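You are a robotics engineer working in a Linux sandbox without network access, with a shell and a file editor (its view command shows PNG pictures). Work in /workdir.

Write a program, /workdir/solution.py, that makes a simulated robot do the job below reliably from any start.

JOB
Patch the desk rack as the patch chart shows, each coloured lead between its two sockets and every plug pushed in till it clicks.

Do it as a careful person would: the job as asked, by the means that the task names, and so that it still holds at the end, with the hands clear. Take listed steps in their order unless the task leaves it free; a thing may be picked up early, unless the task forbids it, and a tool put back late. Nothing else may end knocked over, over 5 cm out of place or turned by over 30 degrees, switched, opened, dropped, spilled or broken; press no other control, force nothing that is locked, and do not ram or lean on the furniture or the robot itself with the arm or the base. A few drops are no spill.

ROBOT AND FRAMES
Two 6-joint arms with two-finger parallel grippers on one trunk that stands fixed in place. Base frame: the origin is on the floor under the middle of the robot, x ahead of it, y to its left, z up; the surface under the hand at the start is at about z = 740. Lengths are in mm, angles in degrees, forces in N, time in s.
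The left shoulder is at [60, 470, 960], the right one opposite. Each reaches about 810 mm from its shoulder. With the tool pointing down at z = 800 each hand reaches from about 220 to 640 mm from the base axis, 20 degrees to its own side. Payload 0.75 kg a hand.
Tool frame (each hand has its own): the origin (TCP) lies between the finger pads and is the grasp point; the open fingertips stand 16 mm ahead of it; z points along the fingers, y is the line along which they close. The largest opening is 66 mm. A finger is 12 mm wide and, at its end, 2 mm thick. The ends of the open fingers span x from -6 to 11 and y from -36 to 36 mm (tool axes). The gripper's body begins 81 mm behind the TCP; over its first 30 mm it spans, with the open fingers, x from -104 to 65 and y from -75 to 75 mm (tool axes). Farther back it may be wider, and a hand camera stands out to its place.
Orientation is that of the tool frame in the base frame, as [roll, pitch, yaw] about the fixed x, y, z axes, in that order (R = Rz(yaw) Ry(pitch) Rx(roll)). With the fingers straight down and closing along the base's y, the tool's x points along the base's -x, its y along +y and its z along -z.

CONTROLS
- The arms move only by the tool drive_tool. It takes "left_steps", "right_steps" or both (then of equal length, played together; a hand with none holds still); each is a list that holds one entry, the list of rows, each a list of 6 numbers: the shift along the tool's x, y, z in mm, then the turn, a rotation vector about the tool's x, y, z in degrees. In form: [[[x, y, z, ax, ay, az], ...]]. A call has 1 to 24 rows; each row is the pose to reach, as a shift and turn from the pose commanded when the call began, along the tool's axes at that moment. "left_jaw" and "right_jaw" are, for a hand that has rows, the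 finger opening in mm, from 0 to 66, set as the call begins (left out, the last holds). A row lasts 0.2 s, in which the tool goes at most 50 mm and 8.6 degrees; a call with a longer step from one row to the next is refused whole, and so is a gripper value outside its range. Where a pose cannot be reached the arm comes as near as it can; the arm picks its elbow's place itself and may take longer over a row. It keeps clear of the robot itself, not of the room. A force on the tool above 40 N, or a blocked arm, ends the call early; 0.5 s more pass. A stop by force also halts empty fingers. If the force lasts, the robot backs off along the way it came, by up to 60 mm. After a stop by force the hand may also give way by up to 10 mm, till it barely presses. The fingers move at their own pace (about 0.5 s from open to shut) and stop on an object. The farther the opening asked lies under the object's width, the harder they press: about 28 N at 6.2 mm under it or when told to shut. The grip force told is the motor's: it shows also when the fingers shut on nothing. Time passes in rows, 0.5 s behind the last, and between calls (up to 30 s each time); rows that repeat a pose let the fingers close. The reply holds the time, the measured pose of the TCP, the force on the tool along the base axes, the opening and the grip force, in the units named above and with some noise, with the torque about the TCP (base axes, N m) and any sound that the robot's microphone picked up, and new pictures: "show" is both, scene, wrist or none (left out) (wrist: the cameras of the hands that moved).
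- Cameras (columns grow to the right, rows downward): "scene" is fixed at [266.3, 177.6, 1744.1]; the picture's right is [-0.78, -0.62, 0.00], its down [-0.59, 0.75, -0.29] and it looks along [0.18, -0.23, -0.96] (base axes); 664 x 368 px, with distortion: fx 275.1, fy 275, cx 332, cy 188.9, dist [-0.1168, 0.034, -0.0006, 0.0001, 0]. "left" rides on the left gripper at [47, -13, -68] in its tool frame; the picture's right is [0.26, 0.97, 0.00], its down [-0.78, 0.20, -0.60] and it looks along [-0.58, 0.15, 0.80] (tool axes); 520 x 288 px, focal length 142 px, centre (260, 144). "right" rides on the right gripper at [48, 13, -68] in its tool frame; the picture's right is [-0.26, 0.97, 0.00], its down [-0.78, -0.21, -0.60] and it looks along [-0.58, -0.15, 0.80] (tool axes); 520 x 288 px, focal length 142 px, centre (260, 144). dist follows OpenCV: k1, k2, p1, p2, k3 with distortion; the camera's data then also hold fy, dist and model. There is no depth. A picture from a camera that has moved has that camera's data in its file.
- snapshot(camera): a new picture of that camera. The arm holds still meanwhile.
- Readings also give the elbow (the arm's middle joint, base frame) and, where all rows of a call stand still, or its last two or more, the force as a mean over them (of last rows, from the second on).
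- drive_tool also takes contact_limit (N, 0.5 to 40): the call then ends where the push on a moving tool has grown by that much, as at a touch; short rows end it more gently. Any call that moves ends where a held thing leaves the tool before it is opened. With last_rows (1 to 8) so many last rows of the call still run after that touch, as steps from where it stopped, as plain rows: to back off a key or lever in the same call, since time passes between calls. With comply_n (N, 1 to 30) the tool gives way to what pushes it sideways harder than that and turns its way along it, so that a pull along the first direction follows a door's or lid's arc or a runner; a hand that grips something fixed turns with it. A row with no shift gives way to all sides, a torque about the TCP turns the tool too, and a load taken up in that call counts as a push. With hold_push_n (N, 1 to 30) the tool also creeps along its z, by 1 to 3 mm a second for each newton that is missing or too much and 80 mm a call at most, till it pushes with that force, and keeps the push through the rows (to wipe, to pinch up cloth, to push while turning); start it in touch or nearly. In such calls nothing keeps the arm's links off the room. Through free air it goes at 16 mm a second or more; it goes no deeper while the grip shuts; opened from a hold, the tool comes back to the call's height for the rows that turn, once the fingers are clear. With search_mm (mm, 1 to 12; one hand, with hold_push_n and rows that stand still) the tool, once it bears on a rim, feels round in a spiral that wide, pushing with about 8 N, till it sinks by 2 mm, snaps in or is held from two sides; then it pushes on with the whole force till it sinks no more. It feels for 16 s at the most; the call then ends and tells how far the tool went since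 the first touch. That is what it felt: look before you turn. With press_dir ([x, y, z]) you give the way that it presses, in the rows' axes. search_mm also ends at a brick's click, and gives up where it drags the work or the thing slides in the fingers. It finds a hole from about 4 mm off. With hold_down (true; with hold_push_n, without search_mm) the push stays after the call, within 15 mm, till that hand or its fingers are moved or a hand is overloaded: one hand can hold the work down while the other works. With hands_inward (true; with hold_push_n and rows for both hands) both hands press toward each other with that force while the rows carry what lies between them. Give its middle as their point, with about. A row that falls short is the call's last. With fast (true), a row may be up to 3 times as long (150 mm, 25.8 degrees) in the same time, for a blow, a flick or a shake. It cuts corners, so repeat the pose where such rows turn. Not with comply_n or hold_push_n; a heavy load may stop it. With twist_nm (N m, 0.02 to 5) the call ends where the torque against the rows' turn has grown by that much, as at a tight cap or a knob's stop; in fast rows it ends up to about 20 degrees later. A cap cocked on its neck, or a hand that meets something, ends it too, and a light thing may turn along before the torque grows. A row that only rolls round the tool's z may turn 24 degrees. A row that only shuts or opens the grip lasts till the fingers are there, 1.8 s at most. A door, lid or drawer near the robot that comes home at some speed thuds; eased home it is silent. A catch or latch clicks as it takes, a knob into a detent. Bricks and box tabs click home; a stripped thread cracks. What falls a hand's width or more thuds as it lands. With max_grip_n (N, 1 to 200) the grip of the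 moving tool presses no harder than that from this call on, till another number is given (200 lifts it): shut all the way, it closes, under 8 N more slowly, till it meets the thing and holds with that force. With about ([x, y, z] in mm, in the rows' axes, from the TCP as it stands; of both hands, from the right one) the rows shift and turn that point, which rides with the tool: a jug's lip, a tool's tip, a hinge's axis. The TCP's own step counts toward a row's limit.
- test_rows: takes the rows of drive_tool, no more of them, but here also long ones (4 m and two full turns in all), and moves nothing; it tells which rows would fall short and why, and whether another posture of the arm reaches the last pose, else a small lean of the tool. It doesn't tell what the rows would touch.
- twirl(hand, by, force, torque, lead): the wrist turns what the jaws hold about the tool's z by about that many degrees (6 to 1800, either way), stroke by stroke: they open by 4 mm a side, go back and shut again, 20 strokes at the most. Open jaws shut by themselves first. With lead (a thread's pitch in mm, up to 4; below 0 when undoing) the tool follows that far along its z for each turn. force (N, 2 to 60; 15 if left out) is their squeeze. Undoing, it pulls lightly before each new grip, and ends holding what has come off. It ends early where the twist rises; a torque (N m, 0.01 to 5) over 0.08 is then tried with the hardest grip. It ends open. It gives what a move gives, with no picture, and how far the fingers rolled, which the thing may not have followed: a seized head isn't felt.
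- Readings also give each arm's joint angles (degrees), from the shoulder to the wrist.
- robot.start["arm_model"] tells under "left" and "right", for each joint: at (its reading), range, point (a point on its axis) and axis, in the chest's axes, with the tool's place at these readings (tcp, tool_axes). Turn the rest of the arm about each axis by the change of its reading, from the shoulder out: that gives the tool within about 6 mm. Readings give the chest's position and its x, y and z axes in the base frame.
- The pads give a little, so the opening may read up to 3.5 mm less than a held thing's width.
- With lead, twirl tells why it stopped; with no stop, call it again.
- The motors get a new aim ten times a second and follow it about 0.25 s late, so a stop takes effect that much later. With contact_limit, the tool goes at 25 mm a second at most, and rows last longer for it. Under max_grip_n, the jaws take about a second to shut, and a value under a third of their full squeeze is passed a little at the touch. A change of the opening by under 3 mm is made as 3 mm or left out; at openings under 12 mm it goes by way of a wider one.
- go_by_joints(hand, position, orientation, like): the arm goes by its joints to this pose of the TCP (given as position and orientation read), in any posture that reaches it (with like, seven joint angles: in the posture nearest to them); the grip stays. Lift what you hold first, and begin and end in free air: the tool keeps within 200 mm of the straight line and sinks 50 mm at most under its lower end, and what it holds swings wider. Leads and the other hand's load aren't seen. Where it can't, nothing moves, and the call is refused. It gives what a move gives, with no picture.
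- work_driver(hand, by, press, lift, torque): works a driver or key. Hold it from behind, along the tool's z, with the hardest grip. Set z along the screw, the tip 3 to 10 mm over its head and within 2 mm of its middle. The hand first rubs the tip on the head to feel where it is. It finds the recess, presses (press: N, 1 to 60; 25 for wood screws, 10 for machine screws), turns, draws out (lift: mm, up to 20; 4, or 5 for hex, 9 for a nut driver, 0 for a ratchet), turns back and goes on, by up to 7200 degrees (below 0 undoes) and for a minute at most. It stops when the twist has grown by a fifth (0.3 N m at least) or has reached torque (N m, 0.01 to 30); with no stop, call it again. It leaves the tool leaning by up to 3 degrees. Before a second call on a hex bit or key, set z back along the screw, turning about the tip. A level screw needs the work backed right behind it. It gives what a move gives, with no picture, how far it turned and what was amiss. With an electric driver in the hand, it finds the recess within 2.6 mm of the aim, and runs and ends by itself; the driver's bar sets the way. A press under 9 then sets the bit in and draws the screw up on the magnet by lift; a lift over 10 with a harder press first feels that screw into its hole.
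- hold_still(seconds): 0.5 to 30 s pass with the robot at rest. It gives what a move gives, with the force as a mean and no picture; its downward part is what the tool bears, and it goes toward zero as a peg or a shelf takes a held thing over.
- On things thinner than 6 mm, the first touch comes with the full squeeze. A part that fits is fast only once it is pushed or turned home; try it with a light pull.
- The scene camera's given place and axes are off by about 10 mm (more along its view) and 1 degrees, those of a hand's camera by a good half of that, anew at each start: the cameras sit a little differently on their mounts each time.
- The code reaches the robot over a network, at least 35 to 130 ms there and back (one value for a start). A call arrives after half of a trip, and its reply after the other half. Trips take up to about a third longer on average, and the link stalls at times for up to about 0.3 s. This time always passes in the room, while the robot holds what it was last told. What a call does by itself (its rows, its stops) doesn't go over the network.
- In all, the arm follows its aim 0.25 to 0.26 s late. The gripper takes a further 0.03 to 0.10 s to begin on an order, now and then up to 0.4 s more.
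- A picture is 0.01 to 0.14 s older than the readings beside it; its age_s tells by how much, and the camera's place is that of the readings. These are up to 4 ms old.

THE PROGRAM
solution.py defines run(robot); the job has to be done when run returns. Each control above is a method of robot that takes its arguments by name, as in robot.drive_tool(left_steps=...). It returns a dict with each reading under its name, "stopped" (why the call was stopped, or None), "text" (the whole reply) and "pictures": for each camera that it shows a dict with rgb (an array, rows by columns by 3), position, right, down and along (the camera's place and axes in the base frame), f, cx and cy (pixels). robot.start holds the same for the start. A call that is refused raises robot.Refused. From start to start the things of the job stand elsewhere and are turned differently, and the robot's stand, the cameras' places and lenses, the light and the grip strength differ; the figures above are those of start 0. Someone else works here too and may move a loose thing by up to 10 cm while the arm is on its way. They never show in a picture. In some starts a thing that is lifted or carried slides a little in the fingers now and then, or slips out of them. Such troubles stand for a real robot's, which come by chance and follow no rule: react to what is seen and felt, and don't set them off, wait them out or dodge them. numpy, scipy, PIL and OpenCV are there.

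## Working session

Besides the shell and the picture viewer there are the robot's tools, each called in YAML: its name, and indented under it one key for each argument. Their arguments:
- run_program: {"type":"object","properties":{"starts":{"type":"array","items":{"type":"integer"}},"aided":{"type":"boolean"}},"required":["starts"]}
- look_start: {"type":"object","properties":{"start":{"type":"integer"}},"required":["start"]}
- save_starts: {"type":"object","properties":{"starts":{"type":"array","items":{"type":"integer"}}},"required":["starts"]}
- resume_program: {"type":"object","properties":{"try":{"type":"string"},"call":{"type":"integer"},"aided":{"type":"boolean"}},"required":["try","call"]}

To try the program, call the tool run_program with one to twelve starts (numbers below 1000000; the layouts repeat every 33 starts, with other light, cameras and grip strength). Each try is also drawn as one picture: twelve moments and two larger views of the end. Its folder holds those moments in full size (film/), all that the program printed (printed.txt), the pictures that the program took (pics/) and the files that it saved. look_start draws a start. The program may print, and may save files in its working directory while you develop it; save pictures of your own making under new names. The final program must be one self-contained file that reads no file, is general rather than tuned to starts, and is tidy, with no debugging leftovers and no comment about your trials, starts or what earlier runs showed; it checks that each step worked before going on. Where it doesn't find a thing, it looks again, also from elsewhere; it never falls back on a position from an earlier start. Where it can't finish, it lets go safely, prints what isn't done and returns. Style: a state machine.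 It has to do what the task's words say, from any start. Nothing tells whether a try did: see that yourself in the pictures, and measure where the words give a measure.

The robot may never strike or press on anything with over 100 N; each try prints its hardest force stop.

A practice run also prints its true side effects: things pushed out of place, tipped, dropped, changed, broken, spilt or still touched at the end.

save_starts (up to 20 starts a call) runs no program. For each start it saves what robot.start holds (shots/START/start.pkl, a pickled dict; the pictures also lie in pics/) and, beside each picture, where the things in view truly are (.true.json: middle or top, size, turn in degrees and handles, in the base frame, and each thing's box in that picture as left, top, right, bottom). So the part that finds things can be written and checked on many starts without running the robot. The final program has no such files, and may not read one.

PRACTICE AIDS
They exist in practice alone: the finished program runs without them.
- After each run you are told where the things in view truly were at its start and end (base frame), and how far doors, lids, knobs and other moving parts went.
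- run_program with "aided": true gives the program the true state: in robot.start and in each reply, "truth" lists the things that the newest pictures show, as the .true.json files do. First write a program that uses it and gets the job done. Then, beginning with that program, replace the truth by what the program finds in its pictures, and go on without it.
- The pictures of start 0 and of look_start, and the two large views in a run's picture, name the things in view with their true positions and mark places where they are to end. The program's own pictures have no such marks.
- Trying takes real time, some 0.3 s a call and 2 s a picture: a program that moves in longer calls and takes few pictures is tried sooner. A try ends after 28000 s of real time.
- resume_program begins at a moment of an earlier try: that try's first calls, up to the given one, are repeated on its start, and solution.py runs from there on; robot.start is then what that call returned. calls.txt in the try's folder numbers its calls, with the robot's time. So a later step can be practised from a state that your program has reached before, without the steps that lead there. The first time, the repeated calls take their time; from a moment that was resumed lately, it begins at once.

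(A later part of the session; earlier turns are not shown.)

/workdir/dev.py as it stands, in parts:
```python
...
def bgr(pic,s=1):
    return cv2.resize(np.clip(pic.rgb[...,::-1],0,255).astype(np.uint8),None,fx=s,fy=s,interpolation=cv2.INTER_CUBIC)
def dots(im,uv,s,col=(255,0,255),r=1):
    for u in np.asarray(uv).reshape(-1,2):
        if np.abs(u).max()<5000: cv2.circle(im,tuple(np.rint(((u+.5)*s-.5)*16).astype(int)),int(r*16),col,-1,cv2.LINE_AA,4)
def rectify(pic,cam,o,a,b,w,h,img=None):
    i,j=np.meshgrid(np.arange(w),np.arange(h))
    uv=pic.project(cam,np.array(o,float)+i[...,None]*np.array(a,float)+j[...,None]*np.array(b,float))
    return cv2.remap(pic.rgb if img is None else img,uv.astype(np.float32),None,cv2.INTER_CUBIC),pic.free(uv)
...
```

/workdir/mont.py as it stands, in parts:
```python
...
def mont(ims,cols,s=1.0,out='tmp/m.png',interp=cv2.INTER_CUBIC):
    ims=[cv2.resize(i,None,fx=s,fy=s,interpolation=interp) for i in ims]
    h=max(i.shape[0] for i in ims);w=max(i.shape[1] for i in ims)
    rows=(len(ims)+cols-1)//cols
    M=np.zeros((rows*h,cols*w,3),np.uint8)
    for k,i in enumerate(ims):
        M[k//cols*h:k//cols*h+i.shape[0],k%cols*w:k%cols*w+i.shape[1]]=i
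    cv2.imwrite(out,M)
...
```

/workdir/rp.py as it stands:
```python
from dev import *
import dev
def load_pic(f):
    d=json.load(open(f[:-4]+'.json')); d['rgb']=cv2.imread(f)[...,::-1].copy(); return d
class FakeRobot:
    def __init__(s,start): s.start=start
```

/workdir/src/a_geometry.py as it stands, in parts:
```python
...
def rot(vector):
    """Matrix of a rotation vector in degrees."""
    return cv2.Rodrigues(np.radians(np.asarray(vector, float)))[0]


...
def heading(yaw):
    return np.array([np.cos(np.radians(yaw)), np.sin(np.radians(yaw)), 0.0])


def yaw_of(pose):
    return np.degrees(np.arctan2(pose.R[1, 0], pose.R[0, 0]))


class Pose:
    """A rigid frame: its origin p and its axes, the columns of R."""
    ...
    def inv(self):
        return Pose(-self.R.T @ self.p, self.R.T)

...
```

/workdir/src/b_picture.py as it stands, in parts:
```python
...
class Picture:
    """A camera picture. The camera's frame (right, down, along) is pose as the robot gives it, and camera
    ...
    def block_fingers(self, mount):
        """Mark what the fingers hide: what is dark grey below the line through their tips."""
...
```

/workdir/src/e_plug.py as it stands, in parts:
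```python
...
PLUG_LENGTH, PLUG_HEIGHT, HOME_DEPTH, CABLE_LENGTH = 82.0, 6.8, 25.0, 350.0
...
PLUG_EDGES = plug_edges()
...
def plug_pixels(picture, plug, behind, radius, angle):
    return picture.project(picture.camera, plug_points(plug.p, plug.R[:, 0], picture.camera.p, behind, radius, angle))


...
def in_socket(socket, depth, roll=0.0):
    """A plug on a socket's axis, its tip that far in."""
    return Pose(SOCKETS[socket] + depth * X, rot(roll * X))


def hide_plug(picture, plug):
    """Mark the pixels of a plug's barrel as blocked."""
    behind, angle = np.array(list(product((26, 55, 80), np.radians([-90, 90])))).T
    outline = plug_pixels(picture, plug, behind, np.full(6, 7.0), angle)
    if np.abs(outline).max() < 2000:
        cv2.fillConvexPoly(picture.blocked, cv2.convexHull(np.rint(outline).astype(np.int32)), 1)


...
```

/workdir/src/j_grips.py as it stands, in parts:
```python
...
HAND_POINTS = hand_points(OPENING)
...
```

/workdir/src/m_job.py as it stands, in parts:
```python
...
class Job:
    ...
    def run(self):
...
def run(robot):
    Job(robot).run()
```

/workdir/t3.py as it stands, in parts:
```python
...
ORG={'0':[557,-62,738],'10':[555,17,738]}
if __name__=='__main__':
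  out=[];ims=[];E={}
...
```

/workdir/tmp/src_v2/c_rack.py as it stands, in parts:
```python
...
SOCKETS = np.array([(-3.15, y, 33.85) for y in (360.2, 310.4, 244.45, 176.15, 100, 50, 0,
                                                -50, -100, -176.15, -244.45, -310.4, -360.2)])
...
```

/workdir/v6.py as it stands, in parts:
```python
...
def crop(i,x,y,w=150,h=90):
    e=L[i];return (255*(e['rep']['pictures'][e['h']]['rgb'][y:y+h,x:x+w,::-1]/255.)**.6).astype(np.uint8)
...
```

```bash
cd /workdir && for s in 0 10; do grep -E "APPROACH|GRASP|FAIL|INTERR|loose|BACK_OUT|LAY|settle|cpu" runs/010_start$s/dev.txt | cut -c1-150 | head -62 | grep -v APPROACH; echo; done
```

```text
  loose [15, 16] r(-47,99,-14) r(-35,148,-15) y(-50,249,-26) y(-69,205,-22) b(-32,-196,-3) b(-28,-145,-4) w(-57,-18,-32) w(-84,-62,-31) g(-36,-323,-0)
70.3 GRASP right white->6 cost 0.01 behind 42 direct True at [-58.01 -17.02] yaw -31
  settle 0.85 [-0.93  0.61 -0.53] q [  50.8    50.59   70.71  -36.71   42.95 -104.49]
97.2 BACK_OUT tip [-1.21  2.68 -7.26] F [-10.7  -5.7  -0.8] roll 0
  settle 0.81 [-1.81 -0.65  0.18] q [  50.33   50.7    69.57  -33.39   44.24 -107.94]
  loose [28, 29] r(-35,149,-15) r(-47,99,-14) y(-49,252,-23) y(-69,205,-22) b(-32,-197,-4) b(-28,-145,-4) w(-38,-95,-19) g(-36,-324,-1) g(-35,-273,-2)
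135.8 GRASP right blue->9 cost 0.80 behind 49 direct True at [ -31.47 -196.8 ] yaw -5
  settle 0.59 [1.56 0.36 0.26] q [  34.55   32.69  105.86  -45.62   23.1  -104.15]
  loose [38, 39] r(-48,101,-13) r(-35,149,-15) y(-50,251,-24) y(-70,205,-21) b(-26,-146,-6) w(-38,-95,-19) g(-35,-272,-1) g(-36,-325,-1)
189.5 GRASP right blue->5 cost 0.98 behind 49 direct True at [ -25.29 -144.23] yaw -6
  settle 0.59 [-0.83  0.55  0.08] q [  52.02   53.33   64.09  -28.05   39.62 -105.42]
  loose [48, 49] r(-35,151,-13) r(-48,100,-14) y(-50,252,-23) y(-69,204,-22) w(-37,-97,-21) g(-36,-325,-1) g(-35,-271,-1)
243.6 GRASP left red->1 cost 0.03 behind 42 direct True at [-34.57 149.89] yaw -14
  settle 0.60 [-2.1  -0.25  0.15] q [  34.47   31.49  108.02  -50.25   20.63 -104.58]
  loose [58, 59] r(-71,104,-50) y(-50,251,-25) y(-69,205,-22) w(-37,-98,-21) g(-35,-272,-1) g(-36,-324,-0)
295.8 GRASP left yellow->3 cost 0.57 behind 42 direct True at [-49.11 253.08] yaw -22
  settle 0.77 [-1.35  0.05 -0.68] q [  45.58   45.44   77.46  -26.36   42.19 -119.05]
  loose [68, 69] r(-60,99,-56) y(-31,207,23) w(-37,-97,-20) g(-34,-273,-1) g(-36,-325,-2)
347.9 GRASP right green->11 cost 0.79 behind 42 direct True at [ -35.97 -324.72] yaw -2
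  settle 0.13 [ 0.24 -0.11  0.03] q [  14.19   26.53  112.98  -11.26   20.49 -156.62]
  loose [78, 79] r(-61,99,-56) y(-30,208,23) w(-37,-97,-20) g(-6,-250,6)
402.3 GRASP right green->7 cost 0.47 behind 42 direct True at [  -5.93 -250.43] yaw 5
  settle 0.63 [ 1.1  -0.36  0.44] q [  43.6    46.12   74.85  -19.74   45.05 -124.09]
  loose [88, 89] r(-62,98,-58) y(-31,208,24) w(-37,-97,-20)
460.5 GRASP right white->10 cost 0.13 behind 42 direct True at [-37.96 -92.82] yaw -20
  INTERRUPTED stopped in row 10 (right hand): the held thing left the tool; the commanded pose is now the measured one
  loose [94, 95] r(-61,99,-57) y(-30,207,22) w(-52,-252,-58)
491.8 GRASP right white->10 cost 0.13 behind 42 direct True at [ -54.61 -251.09] yaw -54
  settle 0.36 [ 0.81 -0.3   0.03] q [ 31.11  32.75 116.81 -96.98  27.15 -62.37]
  FAIL no click, depth 23.07357116051905
  loose [104, 105] r(-60,99,-57) y(-31,207,23)
  INTERRUPTED out of reach
  loose [106, 107] r(-62,99,-57) y(-30,207,22)
561.2 GRASP left red->2 cost 1.35 behind 57 direct True at [-57.05  99.31] yaw -50
  FAIL the fingers shut to 0.0 mm
  loose [111, 112] r(-55,104,-53) y(-28,207,22)
  INTERRUPTED out of reach
  loose [113, 114] r(-54,104,-53) y(-28,206,21)
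  INTERRUPTED out of reach
  loose [115, 116] r(-54,105,-53) y(-28,207,22)
  INTERRUPTED out of reach
  loose [117, 118] r(-55,104,-53) y(-28,207,23)
  INTERRUPTED out of reach
  loose [119, 120] r(-55,104,-53) y(-29,208,23)
  INTERRUPTED out of reach
  loose [121, 122] r(-54,104,-53) y(-28,206,22)

  loose [15, 16] r(-63,116,-12) r(-76,52,-14) y(-106,298,-11) y(-117,247,-12) b(-109,-162,-2) b(-108,-111,-2) w(-36,-22,-23) w(-56,-69,-22) g(-80,-286
70.7 GRASP left white->6 cost 0.32 behind 49 direct True at [-37.45 -19.68] yaw -24
  settle 0.85 [-0.64  0.84 -0.05] q [ 53.36  53.93  67.14 -37.68  29.21 -92.94]
93.4 BACK_OUT tip [-2.47 -4.14 -6.18] F [-12.6   9.3  -1.3] roll -18
  settle 0.74 [1.32 0.38 0.54] q [ 53.11  54.69  65.04 -34.48  30.75 -95.23]
114.9 BACK_OUT tip [ 6.21  0.27 -2.79] F [-25.8   7.6   3.3] roll -18
  settle 0.50 [-0.31 -0.11 -0.48] q [  52.27   55.52   62.77  -26.27   32.52 -102.77]
129.3 BACK_OUT tip [ 0.55 -2.   -7.89] F [-7.4  5.9 -0.5] roll -18
  settle 0.90 [ 0.27 -0.02  0.9 ] q [  51.94   54.67   63.17  -24.57   32.38 -104.49]
147.4 BACK_OUT tip [8.15 0.34 0.23] F [-29.5  11.9   2.3] roll -18
  settle 0.34 [-0.34  0.29 -0.15] q [  52.31   55.75   62.72  -26.7    32.43 -102.01]
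161.0 BACK_OUT tip [ 0.33 -2.46 -8.  ] F [-8.6  5.7 -0.8] roll -18
  settle 0.86 [-0.01  0.61 -0.61] q [  52.09   54.61   63.22  -25.49   32.65 -103.74]
  loose [40, 41] r(-62,116,-12) r(-79,53,-17) y(-106,299,-11) y(-116,248,-11) b(-109,-162,-1) b(-108,-111,-2) w(-16,-85,-10) g(-56,-240,-28) g(-81,-28
206.6 GRASP right blue->9 cost 0.81 behind 49 direct True at [-108.15 -162.32] yaw -2
  settle 0.65 [1.2  0.14 0.56] q [ 40.91  36.54  98.5  -45.06  28.08 -96.54]
  loose [50, 51] r(-80,51,-18) r(-63,116,-11) y(-106,296,-12) y(-115,247,-11) b(-78,-79,23) w(-14,-86,-10) g(-80,-285,-27) g(-57,-241,-28)
261.9 GRASP right green->11 cost 0.16 behind 42 direct True at [ -80.47 -286.08] yaw -28
  settle 0.24 [-0.79  0.13  0.05] q [ 28.26  29.57 112.7  -57.36  24.97 -99.98]
  loose [60, 61] r(-63,116,-11) r(-80,52,-17) y(-106,298,-11) y(-116,247,-11) b(-78,-78,30) w(-15,-87,-11) g(-51,-199,22)
314.7 GRASP left yellow->3 cost 0.85 behind 42 direct True at [-106.19  296.68] yaw -12
  settle 0.69 [-0.74 -0.59  0.31] q [  40.23   39.49   88.43  -24.95   36.41 -121.65]
  loose [70, 71] r(-80,52,-18) r(-62,117,-11) y(-41,127,-20) b(-78,-79,30) w(-14,-87,-11) g(-52,-197,23)
368.4 GRASP left red->2 cost 0.02 behind 42 direct True at [-78.73  52.35] yaw -17
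  settle 0.36 [-1.32 -0.02  0.15] q [  35.06   32.94  105.31  -46.64   22.91 -104.58]
  loose [80, 81] r(-61,120,-20) y(-40,127,-20) b(-78,-79,30) w(-14,-86,-10) g(-52,-198,23)
422.3 GRASP left red->1 cost 2.18 behind 42 direct True at [-60.   119.74] yaw -20
  settle 0.44 [-0.46 -0.03 -0.43] q [  27.03   28.24  113.91  -51.95   16.77 -105.36]
  loose [90, 91] y(-3,124,-4) b(-78,-79,29) w(-15,-86,-11) g(-52,-198,23)
476.8 GRASP left yellow->4 cost 0.01 behind 42 direct True at [ -3.38 124.36] yaw -2
  settle 0.90 [-0.13  0.56 -0.7 ] q [  48.24   47.29   75.94  -34.64   41.01 -108.23]
  loose [100, 101] b(-79,-79,32) w(-15,-86,-11) g(-51,-199,22)
527.1 GRASP right blue->5 cost 1.44 behind 49 direct True at [-78.21 -79.9 ] yaw 29
  settle 0.42 [-0.28 -0.31 -0.27] q [  50.1    55.87   60.13   -4.53   29.14 -117.68]
  loose [110, 111] w(-10,-87,-12) g(-51,-198,22)
580.0 GRASP right green->7 cost 0.72 behind 42 direct True at [ -52.49 -197.  ] yaw 23
  settle 0.33 [1.17 0.05 0.15] q [  48.78   52.25   63.26  -23.19   50.1  -114.  ]
  loose [120, 121] w(-11,-88,-12)
635.3 GRASP right white->10 cost 0.65 behind 66 direct True at [-10.96 -85.46] yaw -12
  FAIL the fingers shut to 0.0 mm
  loose [125, 126] w(-12,-89,-12)
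659.3 GRASP right white->10 cost 0.64 behind 66 direct True at [-11.31 -85.6 ] yaw -11
  FAIL the fingers shut to 0.0 mm
  loose [130, 131] w(-11,-85,-10)
683.4 GRASP right white->10 cost 0.64 behind 66 direct True at [-12.16 -82.37] yaw -11
  FAIL the fingers shut to 0.0 mm
  loose [135, 136] w(-6,-81,-9)
707.6 GRASP right white->10 cost 1.02 behind 66 direct True at [ -7.89 -78.58] yaw -9
  FAIL the fingers shut to 0.0 mm
```

```bash
cd /workdir && awk '$1+0>=455 && $1+0<=590 && /^[0-9]/{p=1} $1+0>590 && /^[0-9]/{p=0} p' runs/010_start0/dev.txt | cut -c1-330 | sed 's/np.float64//' | head -70
```

```text
460.5 GRASP right white->10 cost 0.13 behind 42 direct True at [-37.96 -92.82] yaw -20
  see 91 (18, (0.28)) white like 0.90 74 tip [-37.41 -92.47   7.9 ] ax [-19.67  -0.24] inhand [30.84  0.37 47.59] [-0.14 30.4 ] w 24.1
  see 92 (16, (0.32)) white like 0.89 76 tip [-34.99 -92.62   9.1 ] ax [-20.74   0.47] inhand [37.17  3.29 36.45] [ 1.12 30.07] w 23.8
  see 93 (26, (0.24)) white like 0.49 30 tip [-35.32 -94.29  66.31] ax [-18.88   8.95] inhand [40.46 -0.7  29.08] [-1.51 21.26] w 12.2
  see 93 (26, (0.24)) white like 0.62 27 tip [-35.88 -94.07  68.08] ax [-18.62   9.9 ] inhand [40.83 -0.71 27.25] [-1.77 20.29] w 12.2
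473.3 CARRY 
    ! 476.5 ['heard: thud', 'stopped in row 10 (right hand): the held thing left the tool; the commanded pose is now the measured one']
  INTERRUPTED stopped in row 10 (right hand): the held thing left the tool; the commanded pose is now the measured one
476.5 RECOVER 
476.5 WITHDRAW 
479.8 SURVEY 
  loose [94, 95] r(-61,99,-57) y(-30,207,22) w(-52,-252,-58)
483.7 APPROACH right white->10 cost 0.29 behind 42 direct True at [ -51.72 -251.85] yaw -58
  see 96 (23, (0.53)) white like 0.91 76 tip [ -54.61 -251.09   11.77] ax [-54.5   -5.24] inhand [19.52  1.44 71.62] [-3.33 29.5 ] w 65.6
491.8 GRASP right white->10 cost 0.13 behind 42 direct True at [ -54.61 -251.09] yaw -54
  see 97 (14, (0.44)) white like 0.70 31 tip [ -52.52 -252.97    6.71] ax [-55.97  -2.68] inhand [34.27 -1.6  45.99] [ 1.3  32.86] w 24.1
  see 98 (12, (0.4)) white like 0.71 25 tip [ -53.85 -252.04    1.86] ax [-55.96  -7.69] inhand [33.44  1.75 36.91] [-0.1  37.82] w 23.5
  see 99 (23, (0.55)) white like 0.64 20 tip [ -52.58 -251.6    53.25] ax [-55.7   -6.66] inhand [33.28 -0.82 36.05] [-0.41 36.81] w 12.2
  see 99 (23, (0.55)) white like 0.59 22 tip [ -54.13 -250.44   56.49] ax [-56.25 -11.21] inhand [33.32 -0.14 32.34] [ 0.07 41.43] w 12.2
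504.5 CARRY 
511.1 ENTER 
  see 100 (38, (0.48)) white like 0.69 25 tip [ -22.88 -244.33   36.53] ax [-1.62  0.76] inhand [33.64 -0.22 35.21] [ 1.5  37.14] w 12.2
  see 100 (38, (0.48)) white like 0.70 33 tip [ -25.3  -244.11   39.82] ax [-0.87 -4.  ] inhand [33.72  0.15 31.14] [-0.08 41.71] w 12.2
  see 101 (38, (0.44)) white like 0.72 29 tip [ -15.68 -245.97   33.57] ax [-0.51 -0.52] inhand [33.67  0.27 31.12] [ 0.12 41.98] w 12.2
  see 101 (38, (0.44)) white like 0.73 29 tip [ -15.81 -245.98   33.73] ax [-0.5  -0.74] inhand [33.68  0.31 30.92] [ 0.07 42.2 ] w 12.2
  see 102 (37, (0.45)) white like 0.72 27 tip [  -8.04 -245.41   33.39] ax [ 0.01 -0.29] inhand [33.61  0.32 31.19] [ 0.12 42.16] w 12.2
  see 102 (37, (0.45)) white like 0.72 27 tip [  -8.12 -245.41   33.49] ax [ 0.03 -0.44] inhand [33.61  0.33 31.06] [ 0.08 42.3 ] w 12.2
  settle 0.36 [ 0.81 -0.3   0.03] q [ 31.11  32.75 116.81 -96.98  27.15 -62.37]
523.9 PUSH tip [7.53 0.46 0.95] F [-4.4 -0.3 -0.9] roll -10
  press 5 [8.51 0.67 0.65] F [-9.  -1.   3.6] 12.2 False
  press 9 [10.72  0.46  0.93] F [-8.9 -1.4  0.6] 12.2 False
  press 13 [14.24  0.45  2.73] F [-9.1 -0.8 -0.9] 12.2 False
  press 16 [16.34  0.7   2.38] F [-18.6  -2.    3.9] 12.2 False
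  press 18.5 [20.45  0.44  2.71] F [-14.7   0.2   0.1] 12.2 False
    ! 531.1 ['heard: snap']
  press 21 [25.05  0.35  2.45] F [-18.6   0.6   2.3] 12.2 True
531.1 RELEASE 
  see 103 (46, (0.38)) white like 0.61 46 tip [  19.92 -243.69   38.35] ax [-0.61  1.17] inhand [32.11  3.68 59.2 ] [ 1.22 41.53] w 24.1
  FAIL no click, depth 23.07357116051905
536.4 WITHDRAW 
540.6 SURVEY 
  loose [104, 105] r(-60,99,-57) y(-31,207,23)
545.3 APPROACH left red->2 cost 1.89 behind 42 direct True at [-60.48  98.75] yaw -57
  INTERRUPTED out of reach
545.3 RECOVER 
545.3 WITHDRAW 
550.7 SURVEY 
  loose [106, 107] r(-62,99,-57) y(-30,207,22)
554.5 APPROACH left red->2 cost 1.99 behind 42 direct True at [-61.62  99.24] yaw -57
  see 108 (17, (0.46)) red like 0.93 77 tip [-57.05  99.31   4.82] ax [-49.84  -0.14] inhand [ 18.35 -10.84  80.57] [-7.45 28.45] w 66.0
561.2 GRASP left red->2 cost 1.35 behind 57 direct True at [-57.05  99.31] yaw -50
  see 109 (0, 0.0) red like 0.74 46 tip [-58.    99.82   4.73] ax [-50.96  -3.86] inhand [ 44.26 -14.85  55.7 ] [16.58 35.9 ] w 24.1
  see 110 (0, 0.0) red like 0.70 52 tip [-52.58 103.82   3.9 ] ax [-47.95  -4.94] inhand [ 53.25 -11.96  42.82] [12.99 36.37] w 24.1
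  FAIL the fingers shut to 0.0 mm
581.7 WITHDRAW 
586.4 SURVEY 
  loose [111, 112] r(-55,104,-53) y(-28,207,22)
```

```bash
cd /workdir && cat > lg.py <<'E'
from rp import *
def load(run):
    L=pickle.load(open(glob.glob(f'runs/{run}*/log.pkl')[0] if '_' in run else run,'rb')) if not run.endswith('pkl') else pickle.load(open(run,'rb'))
    return L
def loadrun(n,s): return pickle.load(open(f'runs/{n:03d}_start{s}/log.pkl','rb'))
def looks(L): return {e['n']:e for e in L if e['kind']=='look'}
def pic_of(e,hide=False):
    p=Picture(e['pics']); p.block_fingers(Pose(*e['mount'])); p.camera=Pose(*e['camera']); p.n=e['n']
    if hide:
        for s in e['seated']: hide_plug(p,in_socket(s,HOME_DEPTH))
    return p
def label(im,t): cv2.putText(im,str(t),(4,14),0,.5,(0,0,0),3);cv2.putText(im,str(t),(4,14),0,.5,(255,255,255),1); return im
def show(L,ns,cols=3,s=1.0,crop=None,marks=True):
    K=looks(L); ims=[]
    for n in ns:
        e=K[n]; p=pic_of(e); im=bgr(p,s)
        F=[f for f in L if f['kind']=='plug' and f['n']==n]
        if F and marks: dots(im,plug_pixels(p,Pose(*F[0]['plug']),*PLUG_EDGES[:3]),s,r=.7)
        if crop: im=im[int(crop[1]*s):int(crop[3]*s),int(crop[0]*s):int(crop[2]*s)].copy()
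        ims.append(label(im,f"{n} {e['state']} {e['rep']['time']}"))
    mont(ims,cols)
if __name__=='__main__':
    a=sys.argv; show(loadrun(int(a[1]),int(a[2])),eval('['+a[3]+']'),int(a[4]),float(a[5]),eval(a[6]) if len(a)>6 else None)
E
python lg.py 10 10 "122,123,124,127,128,129" 3 1.7 "(110,0,410,220)"
```

```text
(no output)
```

View /workdir/tmp/m.png

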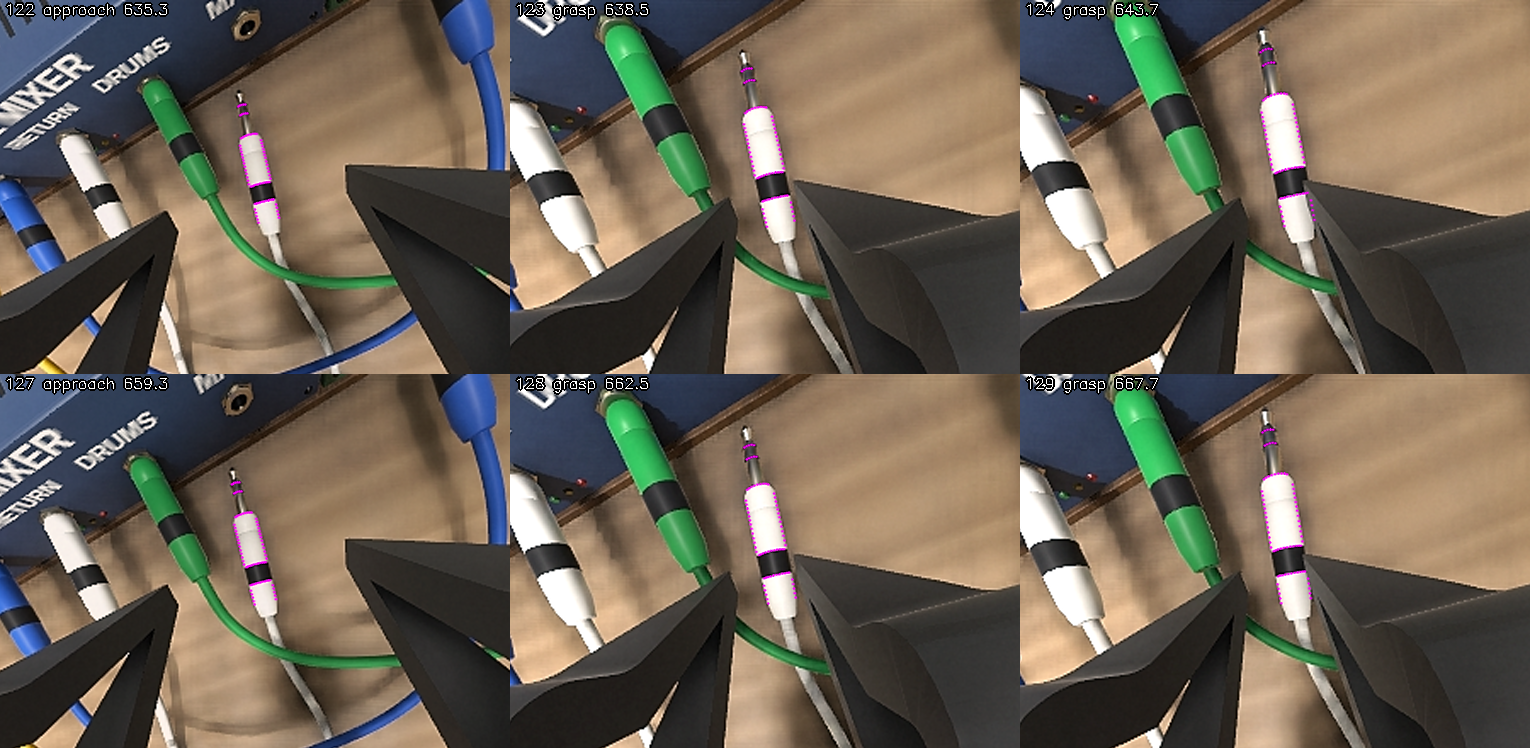

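```bash
cd /workdir && awk '$1+0>=635 && /^[0-9]/{p=1} $1+0>790 && /^[0-9]/{p=0} p' runs/010_start10/dev.txt | grep -E "GRASP|see|FAIL" | cut -c1-200 | sed 's/np.float64//' | tail -22; python - <<'E'
from lg import *
L=loadrun(10,10)
for e in L:
    if e['kind']=='take' and 636<e['rep']['time']<646 or e['kind']=='take' and 756<e['rep']['time']<776:
        h=e['h']; T=Pose(*e['tool']); print(e['rep']['time'],T.p,'lowest',T(HAND_POINTS)[:,2].min().round(1),e['rep'][h+'_ft_force'],e['rep'][h+'_gripper_width'])
E
```

```text
  see 137 (23, (0.22)) white like 0.84 76 tip [ -7.89 -78.58   7.22] ax [-9.37 -0.89] inhand [37.99 -4.91 92.34] [ 0.09 30.79] w 65.9
707.6 GRASP right white->10 cost 1.02 behind 66 direct True at [ -7.89 -78.58] yaw -9
  see 138 (20, (0.25)) white like 0.87 60 tip [ -8.1  -75.57   9.25] ax [-9.2  -1.32] inhand [47.29  5.1  66.52] [ 0.12 32.1 ] w 23.7
  see 139 (20, (0.25)) white like 0.66 60 tip [ -7.62 -74.2   11.22] ax [-8.78 -0.91] inhand [48.45 10.54 61.28] [ 0.5  32.32] w 22.6
  FAIL the fingers shut to 0.0 mm
  see 142 (22, (0.25)) white like 0.84 74 tip [ -8.49 -74.95   8.24] ax [-8.49 -0.85] inhand [41.7  -6.86 89.76] [-1.26 30.38] w 65.9
732.5 GRASP right white->10 cost 0.78 behind 66 direct True at [ -8.49 -74.95] yaw -8
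  see 143 (18, (0.26)) white like 0.68 53 tip [ -9.09 -74.4    8.62] ax [-8.19 -2.12] inhand [47.15  3.9  62.42] [ 0.22 32.8 ] w 23.7
  see 144 (20, (0.27)) white like 0.82 61 tip [ -5.91 -73.74  15.11] ax [-9.22  1.44] inhand [51.58  8.83 56.65] [ 1.7  30.18] w 23.3
  FAIL the fingers shut to 0.0 mm
  see 147 (25, (0.25)) white like 0.84 75 tip [ -9.49 -91.79   7.19] ax [-13.45  -0.85] inhand [35.16 -1.47 86.13] [ 0.44 30.55] w 65.9
756.7 GRASP right white->10 cost 0.64 behind 66 direct True at [ -9.49 -91.79] yaw -13
  see 148 (17, (0.27)) white like 0.89 77 tip [ -9.08 -90.67   8.56] ax [-13.13  -1.13] inhand [53.49  1.23 56.65] [ 0.04 31.16] w 23.7
  see 149 (16, (0.31)) white like 0.88 77 tip [ -8.47 -90.26  11.34] ax [-13.67   0.83] inhand [57.31  1.45 44.07] [ 0.7 29.5] w 23.7
  see 150 (26, (0.25)) white like 0.79 40 tip [-11.29 -91.5   60.96] ax [-12.07   2.05] inhand [59.34 -1.05 38.6 ] [-1.25 27.38] w 12.6
  see 150 (26, (0.25)) white like 0.84 56 tip [-11.   -91.3   64.03] ax [-11.83   7.74] inhand [61.05 -1.3  36.04] [-1.44 21.66] w 12.6
  see 151 (17, (0.4)) white like 0.79 52 tip [ -22.93 -249.6    36.58] ax [-1.74  1.01] inhand [61.59 -0.04 34.82] [-0.41 20.6 ] w 12.6
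  see 151 (17, (0.4)) white like 0.83 46 tip [ -24.3  -249.99   38.6 ] ax [-1.69 -1.07] inhand [61.07  0.39 32.45] [-0.45 22.68] w 12.6
  see 152 (18, (0.4)) white like 0.78 30 tip [ -12.92 -245.04   34.04] ax [ 0.24 -2.15] inhand [63.06 -0.19 35.11] [-0.87 22.51] w 12.6
  see 152 (18, (0.4)) white like 0.81 46 tip [ -15.72 -245.54   35.89] ax [-0.09 -2.29] inhand [61.08  0.34 32.4 ] [-0.55 22.65] w 12.6
  see 153 (19, (0.43)) white like 0.78 30 tip [  -1.53 -244.15   32.93] ax [-0.13 -0.25] inhand [65.4   0.33 34.06] [-0.53 22.77] w 12.6
  see 153 (19, (0.43)) white like 0.79 30 tip [  -2.47 -244.5    36.33] ax [-0.75  5.59] inhand [65.83  0.69 30.56] [ 0.09 16.93] w 12.6
638.5 [-83.46 -67.92  37.76] lowest 23.2 [2.1, 3.7, 5.8] 24.1
641.3 [-82.15 -60.59  32.28] lowest 17.6 [-3.5, 1.9, 14.4] 23.3
642.9 [-82.75 -59.99  31.68] lowest 17.0 [-8.1, -6.0, 16.1] 23.7
643.7 [-82.85 -59.79  31.68] lowest 17.0 [-7.6, -2.7, 14.1] 23.7
645.7 [-80.96 -58.7   32.52] lowest 17.9 [0.3, 1.0, 1.6] 0.0
756.7 [-80.28 -79.02  65.21] lowest 50.6 [1.8, 2.2, -0.6] 65.9
759.9 [-82.14 -73.45  29.73] lowest 15.3 [0.9, 4.1, 0.2] 23.7
762.3 [-78.28 -73.05  20.66] lowest 6.2 [-0.6, -0.3, 5.5] 23.7
763.7 [-78.68 -73.04  19.66] lowest 5.1 [-2.0, -4.1, 6.5] 23.7
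764.6 [-78.58 -72.95  19.86] lowest 5.2 [-3.5, -2.9, 5.6] 23.7
766.5 [-77.66 -72.97  20.74] lowest 6.1 [1.3, 3.2, 0.6] 12.6
769.4 [-79.3  -75.61  67.01] lowest 52.5 [-0.5, 0.7, -3.2] 12.6
773.0 [-100.   -243.32   75.59] lowest 60.2 [-2.7, -0.6, -1.1] 12.6
775.6 [ -92.61 -244.11   46.85] lowest 31.4 [-0.6, -1.1, -1.0] 12.6
```

```bash
cd /workdir && python - <<'E'
from lg import *
L=loadrun(10,10); K=looks(L)
ns=[n for n in K if K[n]['state']=='survey'][:22]
print(ns)
ims=[]
for a,b in zip(ns[::2],ns[1::2]):
    out=[]
    for n in (a,b):
        p=pic_of(K[n]); im,fr=rectify(p,p.camera,[20,420,7],[0,-1.1,0],[-1.1,0,0],764,270); out.append((im,fr))
    c=int((420+K[a]['origin'][1])/1.1)
    im=np.concatenate([out[0][0][:,:c],out[1][0][:,c:]],1)
    ims.append(label(np.clip(im[...,::-1],0,255).astype(np.uint8).copy(),a))
mont(ims[:10],2)
E
```

```text
[15, 16, 40, 41, 50, 51, 60, 61, 70, 71, 80, 81, 90, 91, 100, 101, 110, 111, 120, 121, 125, 126]
```

View /workdir/tmp/m.png

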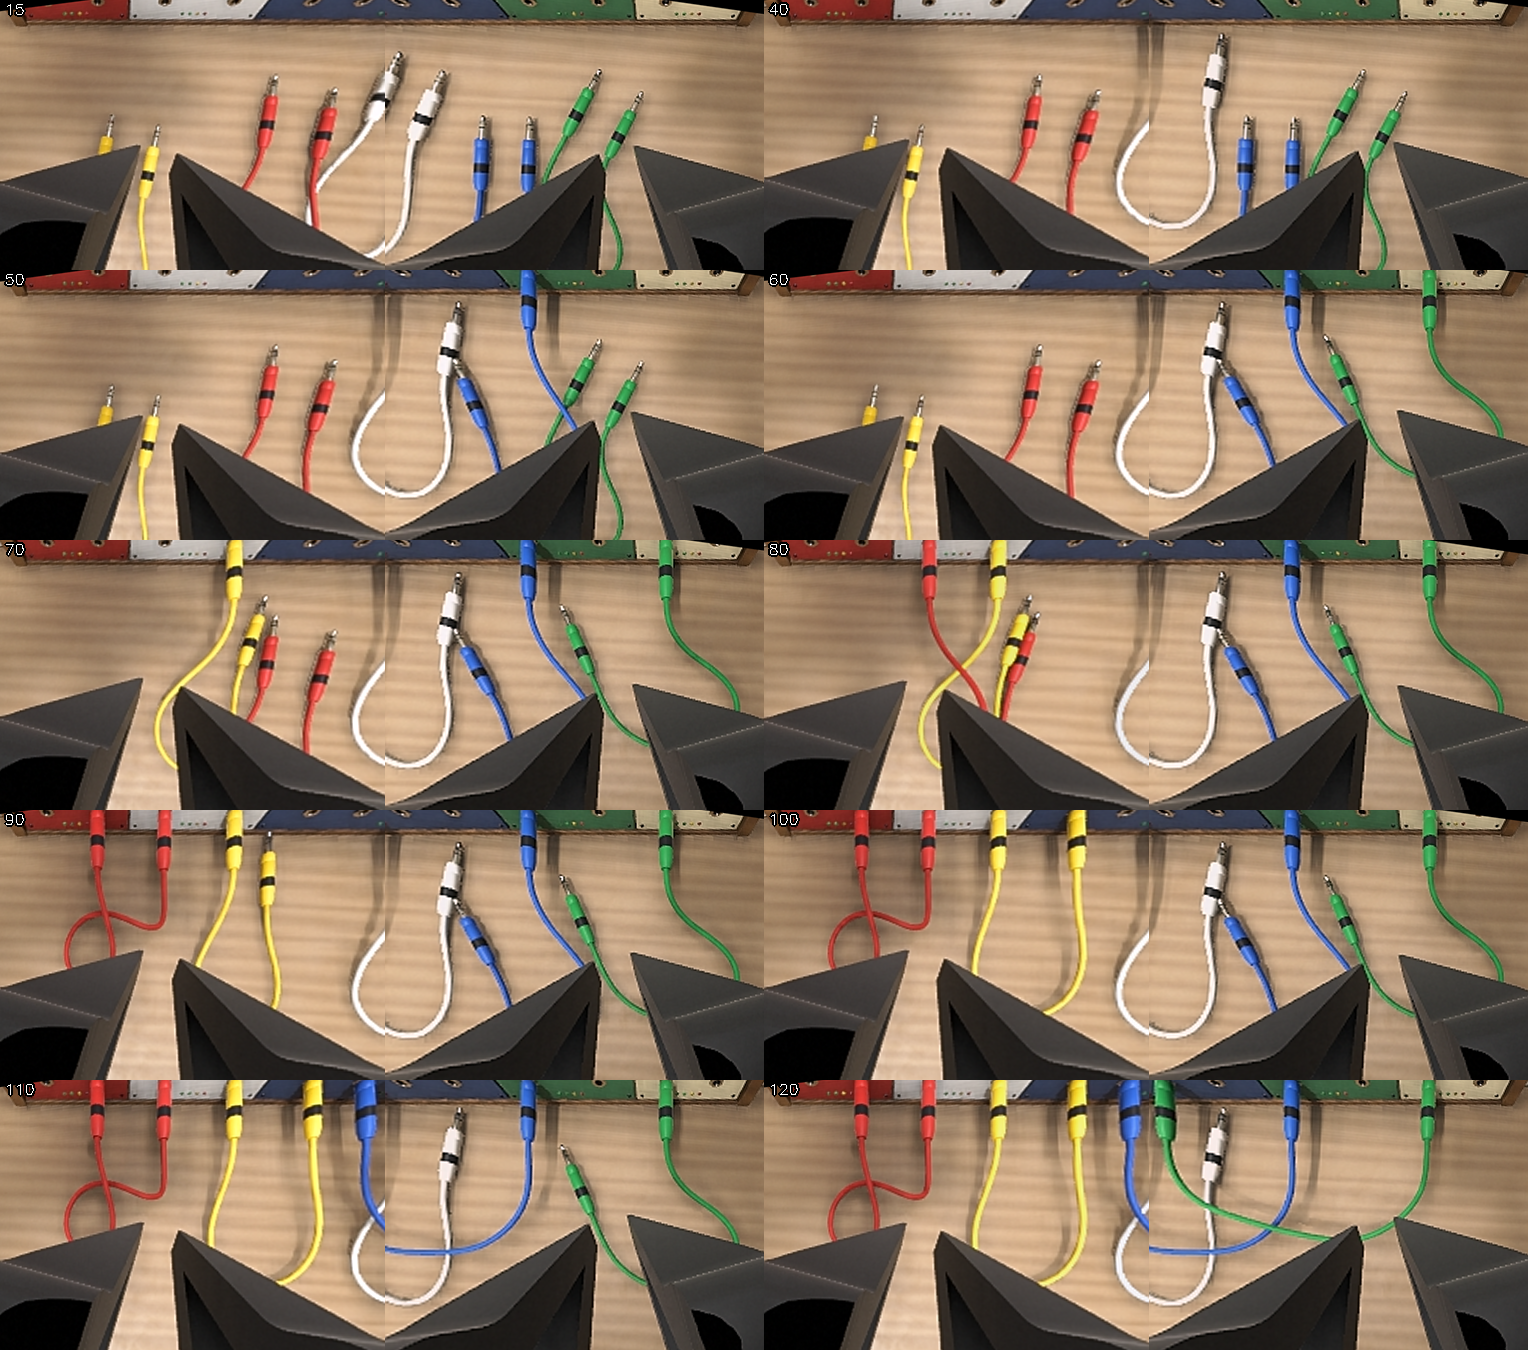

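```bash
cd /workdir && cat > ev.py <<'E'
from lg import *
ORG=pickle.load(open('tmp/ORG.pkl','rb'))
def true_plug(e,colour,near,o):
    T=[t for t in e['rep'].get('truth',[]) if t['name']==colour+' patch plug']
    if not T: return None
    t=min(T,key=lambda t:np.linalg.norm(np.array(t['centre'])-o-near(-41*X)))
    c=np.array(t['centre'])-o
    if np.linalg.norm(c-near(-41*X))>15: return None
    yaw=t['yaw']+90; pitch=t['tilt']-90
    if heading(yaw)@near.R[:,0]<0: yaw+=180; pitch=np.nan
    R=rot(yaw*Z)@rot(-np.nan_to_num(pitch)*Y)
    return Pose(c+41*R[:,0],R),pitch
def samples(runs):
    out=[]
    for n,s in runs:
        L=loadrun(n,s); K=looks(L); o=ORG[s%33]+[0,0,0]; last=None
        for f in L:
            if f['kind']=='plug' and f['n']!=last:
                last=f['n']; e=K[f['n']]; r=true_plug(e,f['colour'],Pose(*f['plug']),o)
                if r: out.append(dict(run=(n,s),f=f,e=e,true=r[0],pitch=r[1],held=e['rep'][e['h']+'_gripper_width']<14))
    return out
def table(S,est):
    rows={}
    for d in S:
        p=est(d); t=d['true']; 
        if p is None: continue
        err=np.r_[p(-41*X)-t(-41*X),np.degrees(np.arcsin(p.R[2,0]))-d['pitch'],p.p[2]-t.p[2]]
        rows.setdefault(('held' if d['held'] else d['f']['state'],d['f']['colour']),[]).append(err)
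    for k in sorted(rows): a=np.array(rows[k]); print('%-9s%-7s'%k,'%3d'%len(a),'mean',np.nanmean(a,0),'sd',np.nanstd(a,0))
if __name__=='__main__':
    S=samples([(10,0),(10,10)]); table(S,lambda d:Pose(*d['f']['plug']))
E
python ev.py; python lg.py 10 0 "19,20,23,91,92,93" 3 2.4 "(160,20,370,190)"
```

```text
approach blue      4 mean [-1.13  0.17 -0.91  1.39  0.09] sd [0.1  0.68 0.65 0.91 0.22]
approach green     4 mean [-1.15 -0.16 -0.77  1.56  0.34] sd [0.37 0.19 0.35 0.55 0.21]
approach red       4 mean [-1.33  0.04 -1.37  3.3   0.6 ] sd [0.22 0.48 1.06 1.61 0.49]
approach white    10 mean [-1.59  2.26  0.27 -0.06  0.23] sd [0.65 2.   0.87 1.1  0.51]
approach yellow    3 mean [-1.19  0.03 -1.39  3.24  0.93] sd [0.11 0.42 0.37 0.54 0.45]
grasp    blue      8 mean [-1.16  0.07 -0.07 -0.25 -0.24] sd [0.21 0.75 0.88 0.63 0.53]
grasp    green     8 mean [-1.21 -0.25 -0.29  0.24 -0.12] sd [0.36 0.17 0.82 0.8  0.44]
grasp    red       8 mean [-1.94  0.57 -0.29  0.67  0.22] sd [1.08 0.68 0.48 0.75 0.77]
grasp    white    20 mean [-0.96  3.47  1.77 -0.8   1.19] sd [1.41 1.99 3.25 1.83 2.16]
grasp    yellow    6 mean [-1.21  0.22 -0.68  1.55  0.42] sd [0.27 0.45 0.34 0.8  0.63]
held     blue     16 mean [-1.61  0.12  0.31  0.47  0.65] sd [0.44 0.76 0.96 0.94 0.67]
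held     green    16 mean [-1.4   0.96 -0.76  1.64  0.41] sd [0.44 1.43 0.82 1.11 0.38]
held     red      12 mean [-1.25  0.43 -0.11  0.41  0.1 ] sd [0.34 0.36 0.47 0.64 0.39]
held     white    38 mean [-2.1   1.18  2.94 -3.97  0.1 ] sd [1.08 1.37 2.39 2.45 1.33]
held     yellow   12 mean [-1.32  0.14 -0.44  1.55  0.67] sd [0.31 0.33 0.38 0.81 0.62]
inspect  blue      2 mean [-1.56  0.02 -0.68 -2.39 -2.38] sd [0.23 0.18 0.28 1.5  1.36]
inspect  green     2 mean [-1.61  0.53 -1.53 -0.73 -2.04] sd [0.13 0.33 0.49 1.22 1.36]
inspect  red       2 mean [-1.33  0.58 -1.2  -1.46 -1.97] sd [0.15 0.18 0.39 0.   0.12]
inspect  white     2 mean [-1.43  0.32  0.06 -2.41 -1.66] sd [0.17 0.25 0.08 0.06 0.04]
inspect  yellow    2 mean [-1.1   0.07 -1.74  1.27 -0.83] sd [0.15 0.15 0.32 0.15 0.43]
release  blue      4 mean [-1.6   0.36 -0.16 -0.77 -0.71] sd [0.22 0.28 0.41 0.96 0.35]
release  green     4 mean [-2.03  1.79 -0.37 -1.67 -1.57] sd [0.48 0.81 1.01 1.56 1.7 ]
release  red       3 mean [-1.32  0.44 -0.91  0.68 -1.24] sd [0.12 0.17 0.85 0.45 1.94]
release  white     4 mean [-1.74  0.22  1.38  0.25  1.56] sd [0.81 0.46 1.25 3.02 2.57]
release  yellow    3 mean [-1.4  -0.72 -0.54  2.3   1.1 ] sd [0.3  1.08 0.46 0.73 0.46]
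```

View /workdir/tmp/m.png

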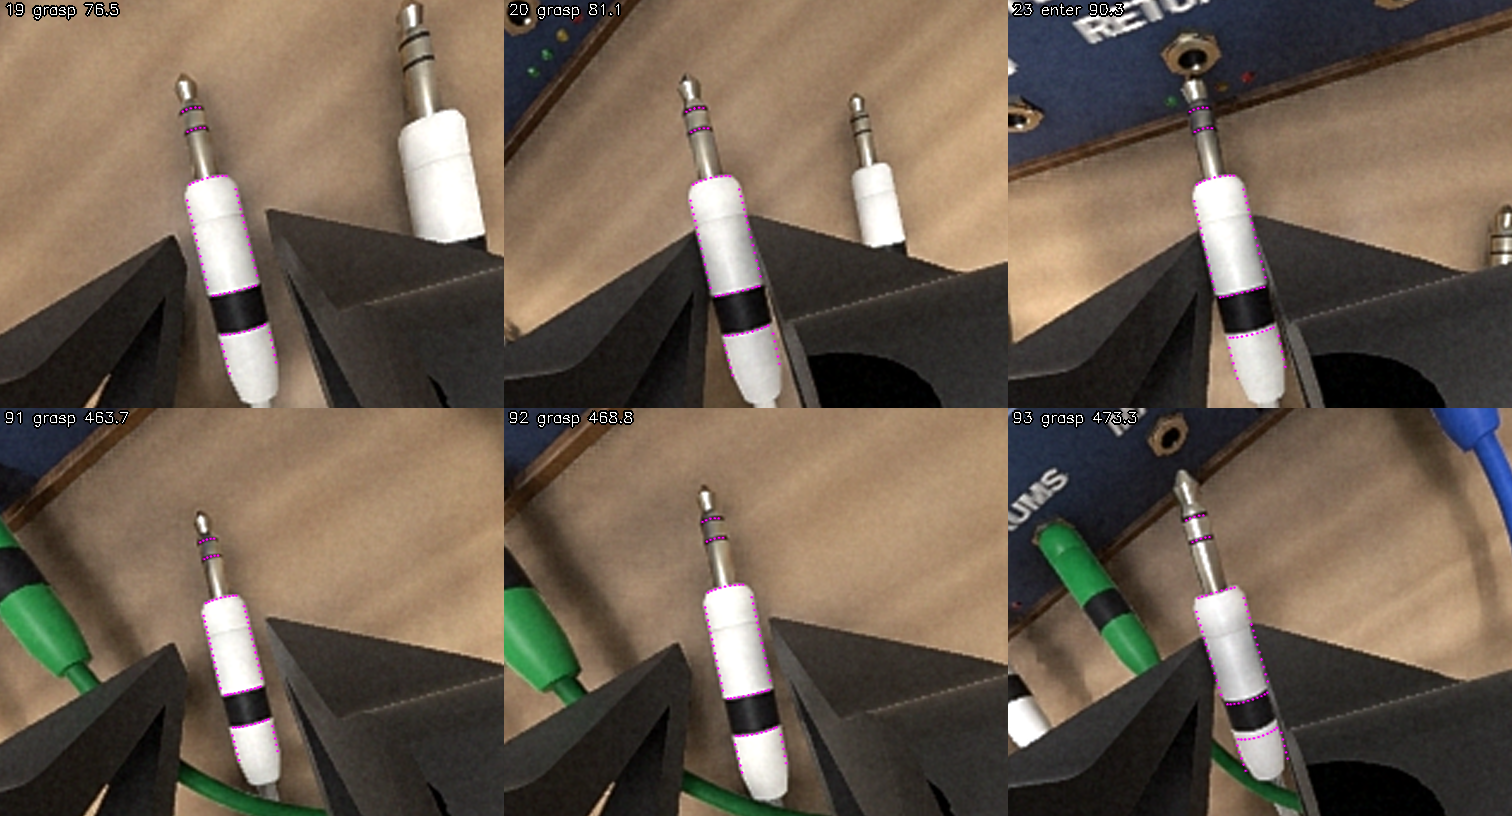

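```bash
cd /workdir && cat > ev2.py <<'E'
from ev import *
def entries(n,s):
    L=loadrun(n,s); o=ORG[s%33]+[1.3,0,0]; last=None; seen=None
    for i,f in enumerate(L):
        if f['kind']=='plug': last=f
        if f['kind']=='take' and f['state'] in('enter','push') and last is not None:
            held=Pose(*last['tool']).inv()@Pose(*last['plug']); p=Pose(*f['tool'])@held
            k=np.argmin(np.abs(SOCKETS[:,1]-p.p[1])); r=true_plug(f,last['colour'],p,o)
            if r and p.p[0]>-10: yield f,last['colour'],k,p,r
if __name__=='__main__':
  for f,c,k,p,r in entries(10,10):
    if f['rep']['time']<170 or 225<f['rep']['time']<245: print(f['rep']['time'],f['state'],c,k,'est',p.p-SOCKETS[k],'true',r[0].p-SOCKETS[k],r[1],round(yaw_of(r[0])))
E
python ev2.py | head -60
```

```text
90.8 enter white 6 est [-3.52  1.13  0.16] true [-2.25 -1.   -0.99] 4 0
93.4 enter white 6 est [-5.01  2.89 10.49] true [-1.31 -6.   -5.28] 5 0
101.7 enter white 6 est [-5.75  1.65 -3.41] true [-4.26 -0.29 -4.99] 4 1
103.3 enter white 6 est [-1.87 -0.67  1.25] true [-0.26 -2.29  0.01] 4 1
105.0 enter white 6 est [-2.58 -0.96 -0.72] true [-1.26 -2.29 -1.99] 4 1
106.6 enter white 6 est [-1.17 -0.02  0.66] true [ 0.74 -1.29 -0.99] 4 1
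108.8 enter white 6 est [ 5.22 -0.52 -1.82] true [ 6.45 -3.    0.86] 8 0
110.0 push white 6 est [ 5.33 -0.6  -1.95] true [ 6.34 -3.71  1.56] 9 -1
111.3 push white 6 est [ 5.53 -0.49 -2.05] true [ 6.34 -3.71  0.56] 9 -1
112.5 push white 6 est [ 5.72 -0.38 -2.47] true [ 6.32 -3.41  0.56] 9 -2
113.7 push white 6 est [ 6.02 -0.09 -2.57] true [ 6.32 -3.41  0.56] 9 -2
114.9 push white 6 est [ 6.21 -0.13 -2.67] true [ 6.32 -3.41  0.56] 9 -2
123.9 enter white 6 est [-4.05  2.33  5.54] true [-2.31 -3.71 -2.28] 5 -1
125.5 enter white 6 est [-3.1   5.95 14.67] true [-0.38 -2.71  0.44] 6 -1
126.9 enter white 6 est [-4.21  5.78 10.88] true [-1.38 -3.71 -3.56] 6 -1
129.3 enter white 6 est [-0.53  3.8   5.73] true [ 1.69 -4.71 -8.28] 5 -1
137.2 enter white 6 est [-5.3   2.03  4.45] true [-3.31 -2.71 -0.28] 5 -1
138.8 enter white 6 est [-2.72  4.13 12.44] true [-0.31 -3.71  1.72] 5 -1
141.2 enter white 6 est [4.83 3.69 9.24] true [ 6.63 -3.    0.44] 6 0
142.5 push white 6 est [4.92 3.86 9.14] true [ 6.63 -3.    0.44] 6 0
143.7 push white 6 est [5.03 3.71 9.03] true [ 6.63 -3.    0.44] 6 0
144.9 push white 6 est [5.81 4.11 9.41] true [ 7.54 -2.71  1.15] 7 -1
146.1 push white 6 est [7.31 4.54 9.64] true [ 8.62 -2.71  0.44] 6 -1
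147.4 push white 6 est [7.73 4.38 9.63] true [ 8.62 -2.71  0.44] 6 -1
155.5 enter white 6 est [-4.32  1.49  1.57] true [-3.38 -2.71 -3.56] 6 -1
157.1 enter white 6 est [-0.84  0.29 -0.59] true [-1.38 -4.71 -5.56] 6 -1
158.5 enter white 6 est [-0.87  1.73 -0.21] true [-1.37 -3.   -4.56] 6 0
161.0 enter white 6 est [ 2.39 -1.08 -3.68] true [ 1.69 -5.71 -8.28] 5 -1
168.7 enter white 6 est [-2.79  0.64  7.32] true [-3.38 -2.71  4.44] 6 -1
228.7 enter blue 9 est [-4.79  1.02  1.53] true [-3.16  0.43 -0.85] 0 -1
230.5 enter blue 9 est [-0.54  0.05 -0.69] true [-0.16 -0.57 -0.85] 0 -1
232.7 enter blue 9 est [ 7.43  0.8  -0.69] true [ 7.8  -0.28  0.58] 2 -2
233.9 push blue 9 est [ 8.38  0.63 -0.79] true [ 8.82  0.43 -0.42] 2 -1
235.2 push blue 9 est [ 9.13  0.66 -0.87] true [ 8.83  0.15 -0.42] 2 0
236.4 push blue 9 est [13.35 -0.32  0.42] true [13.84  0.15 -0.13] 1 0
237.6 push blue 9 est [16.86  0.23  0.66] true [16.85  0.15  0.15] 0 0
238.8 push blue 9 est [21.88 -0.09  1.8 ] true [21.84  0.15 -0.57] -1 0
240.1 push blue 9 est [25.3  -0.11  1.66] true [24.84  0.15 -0.57] -1 0
```

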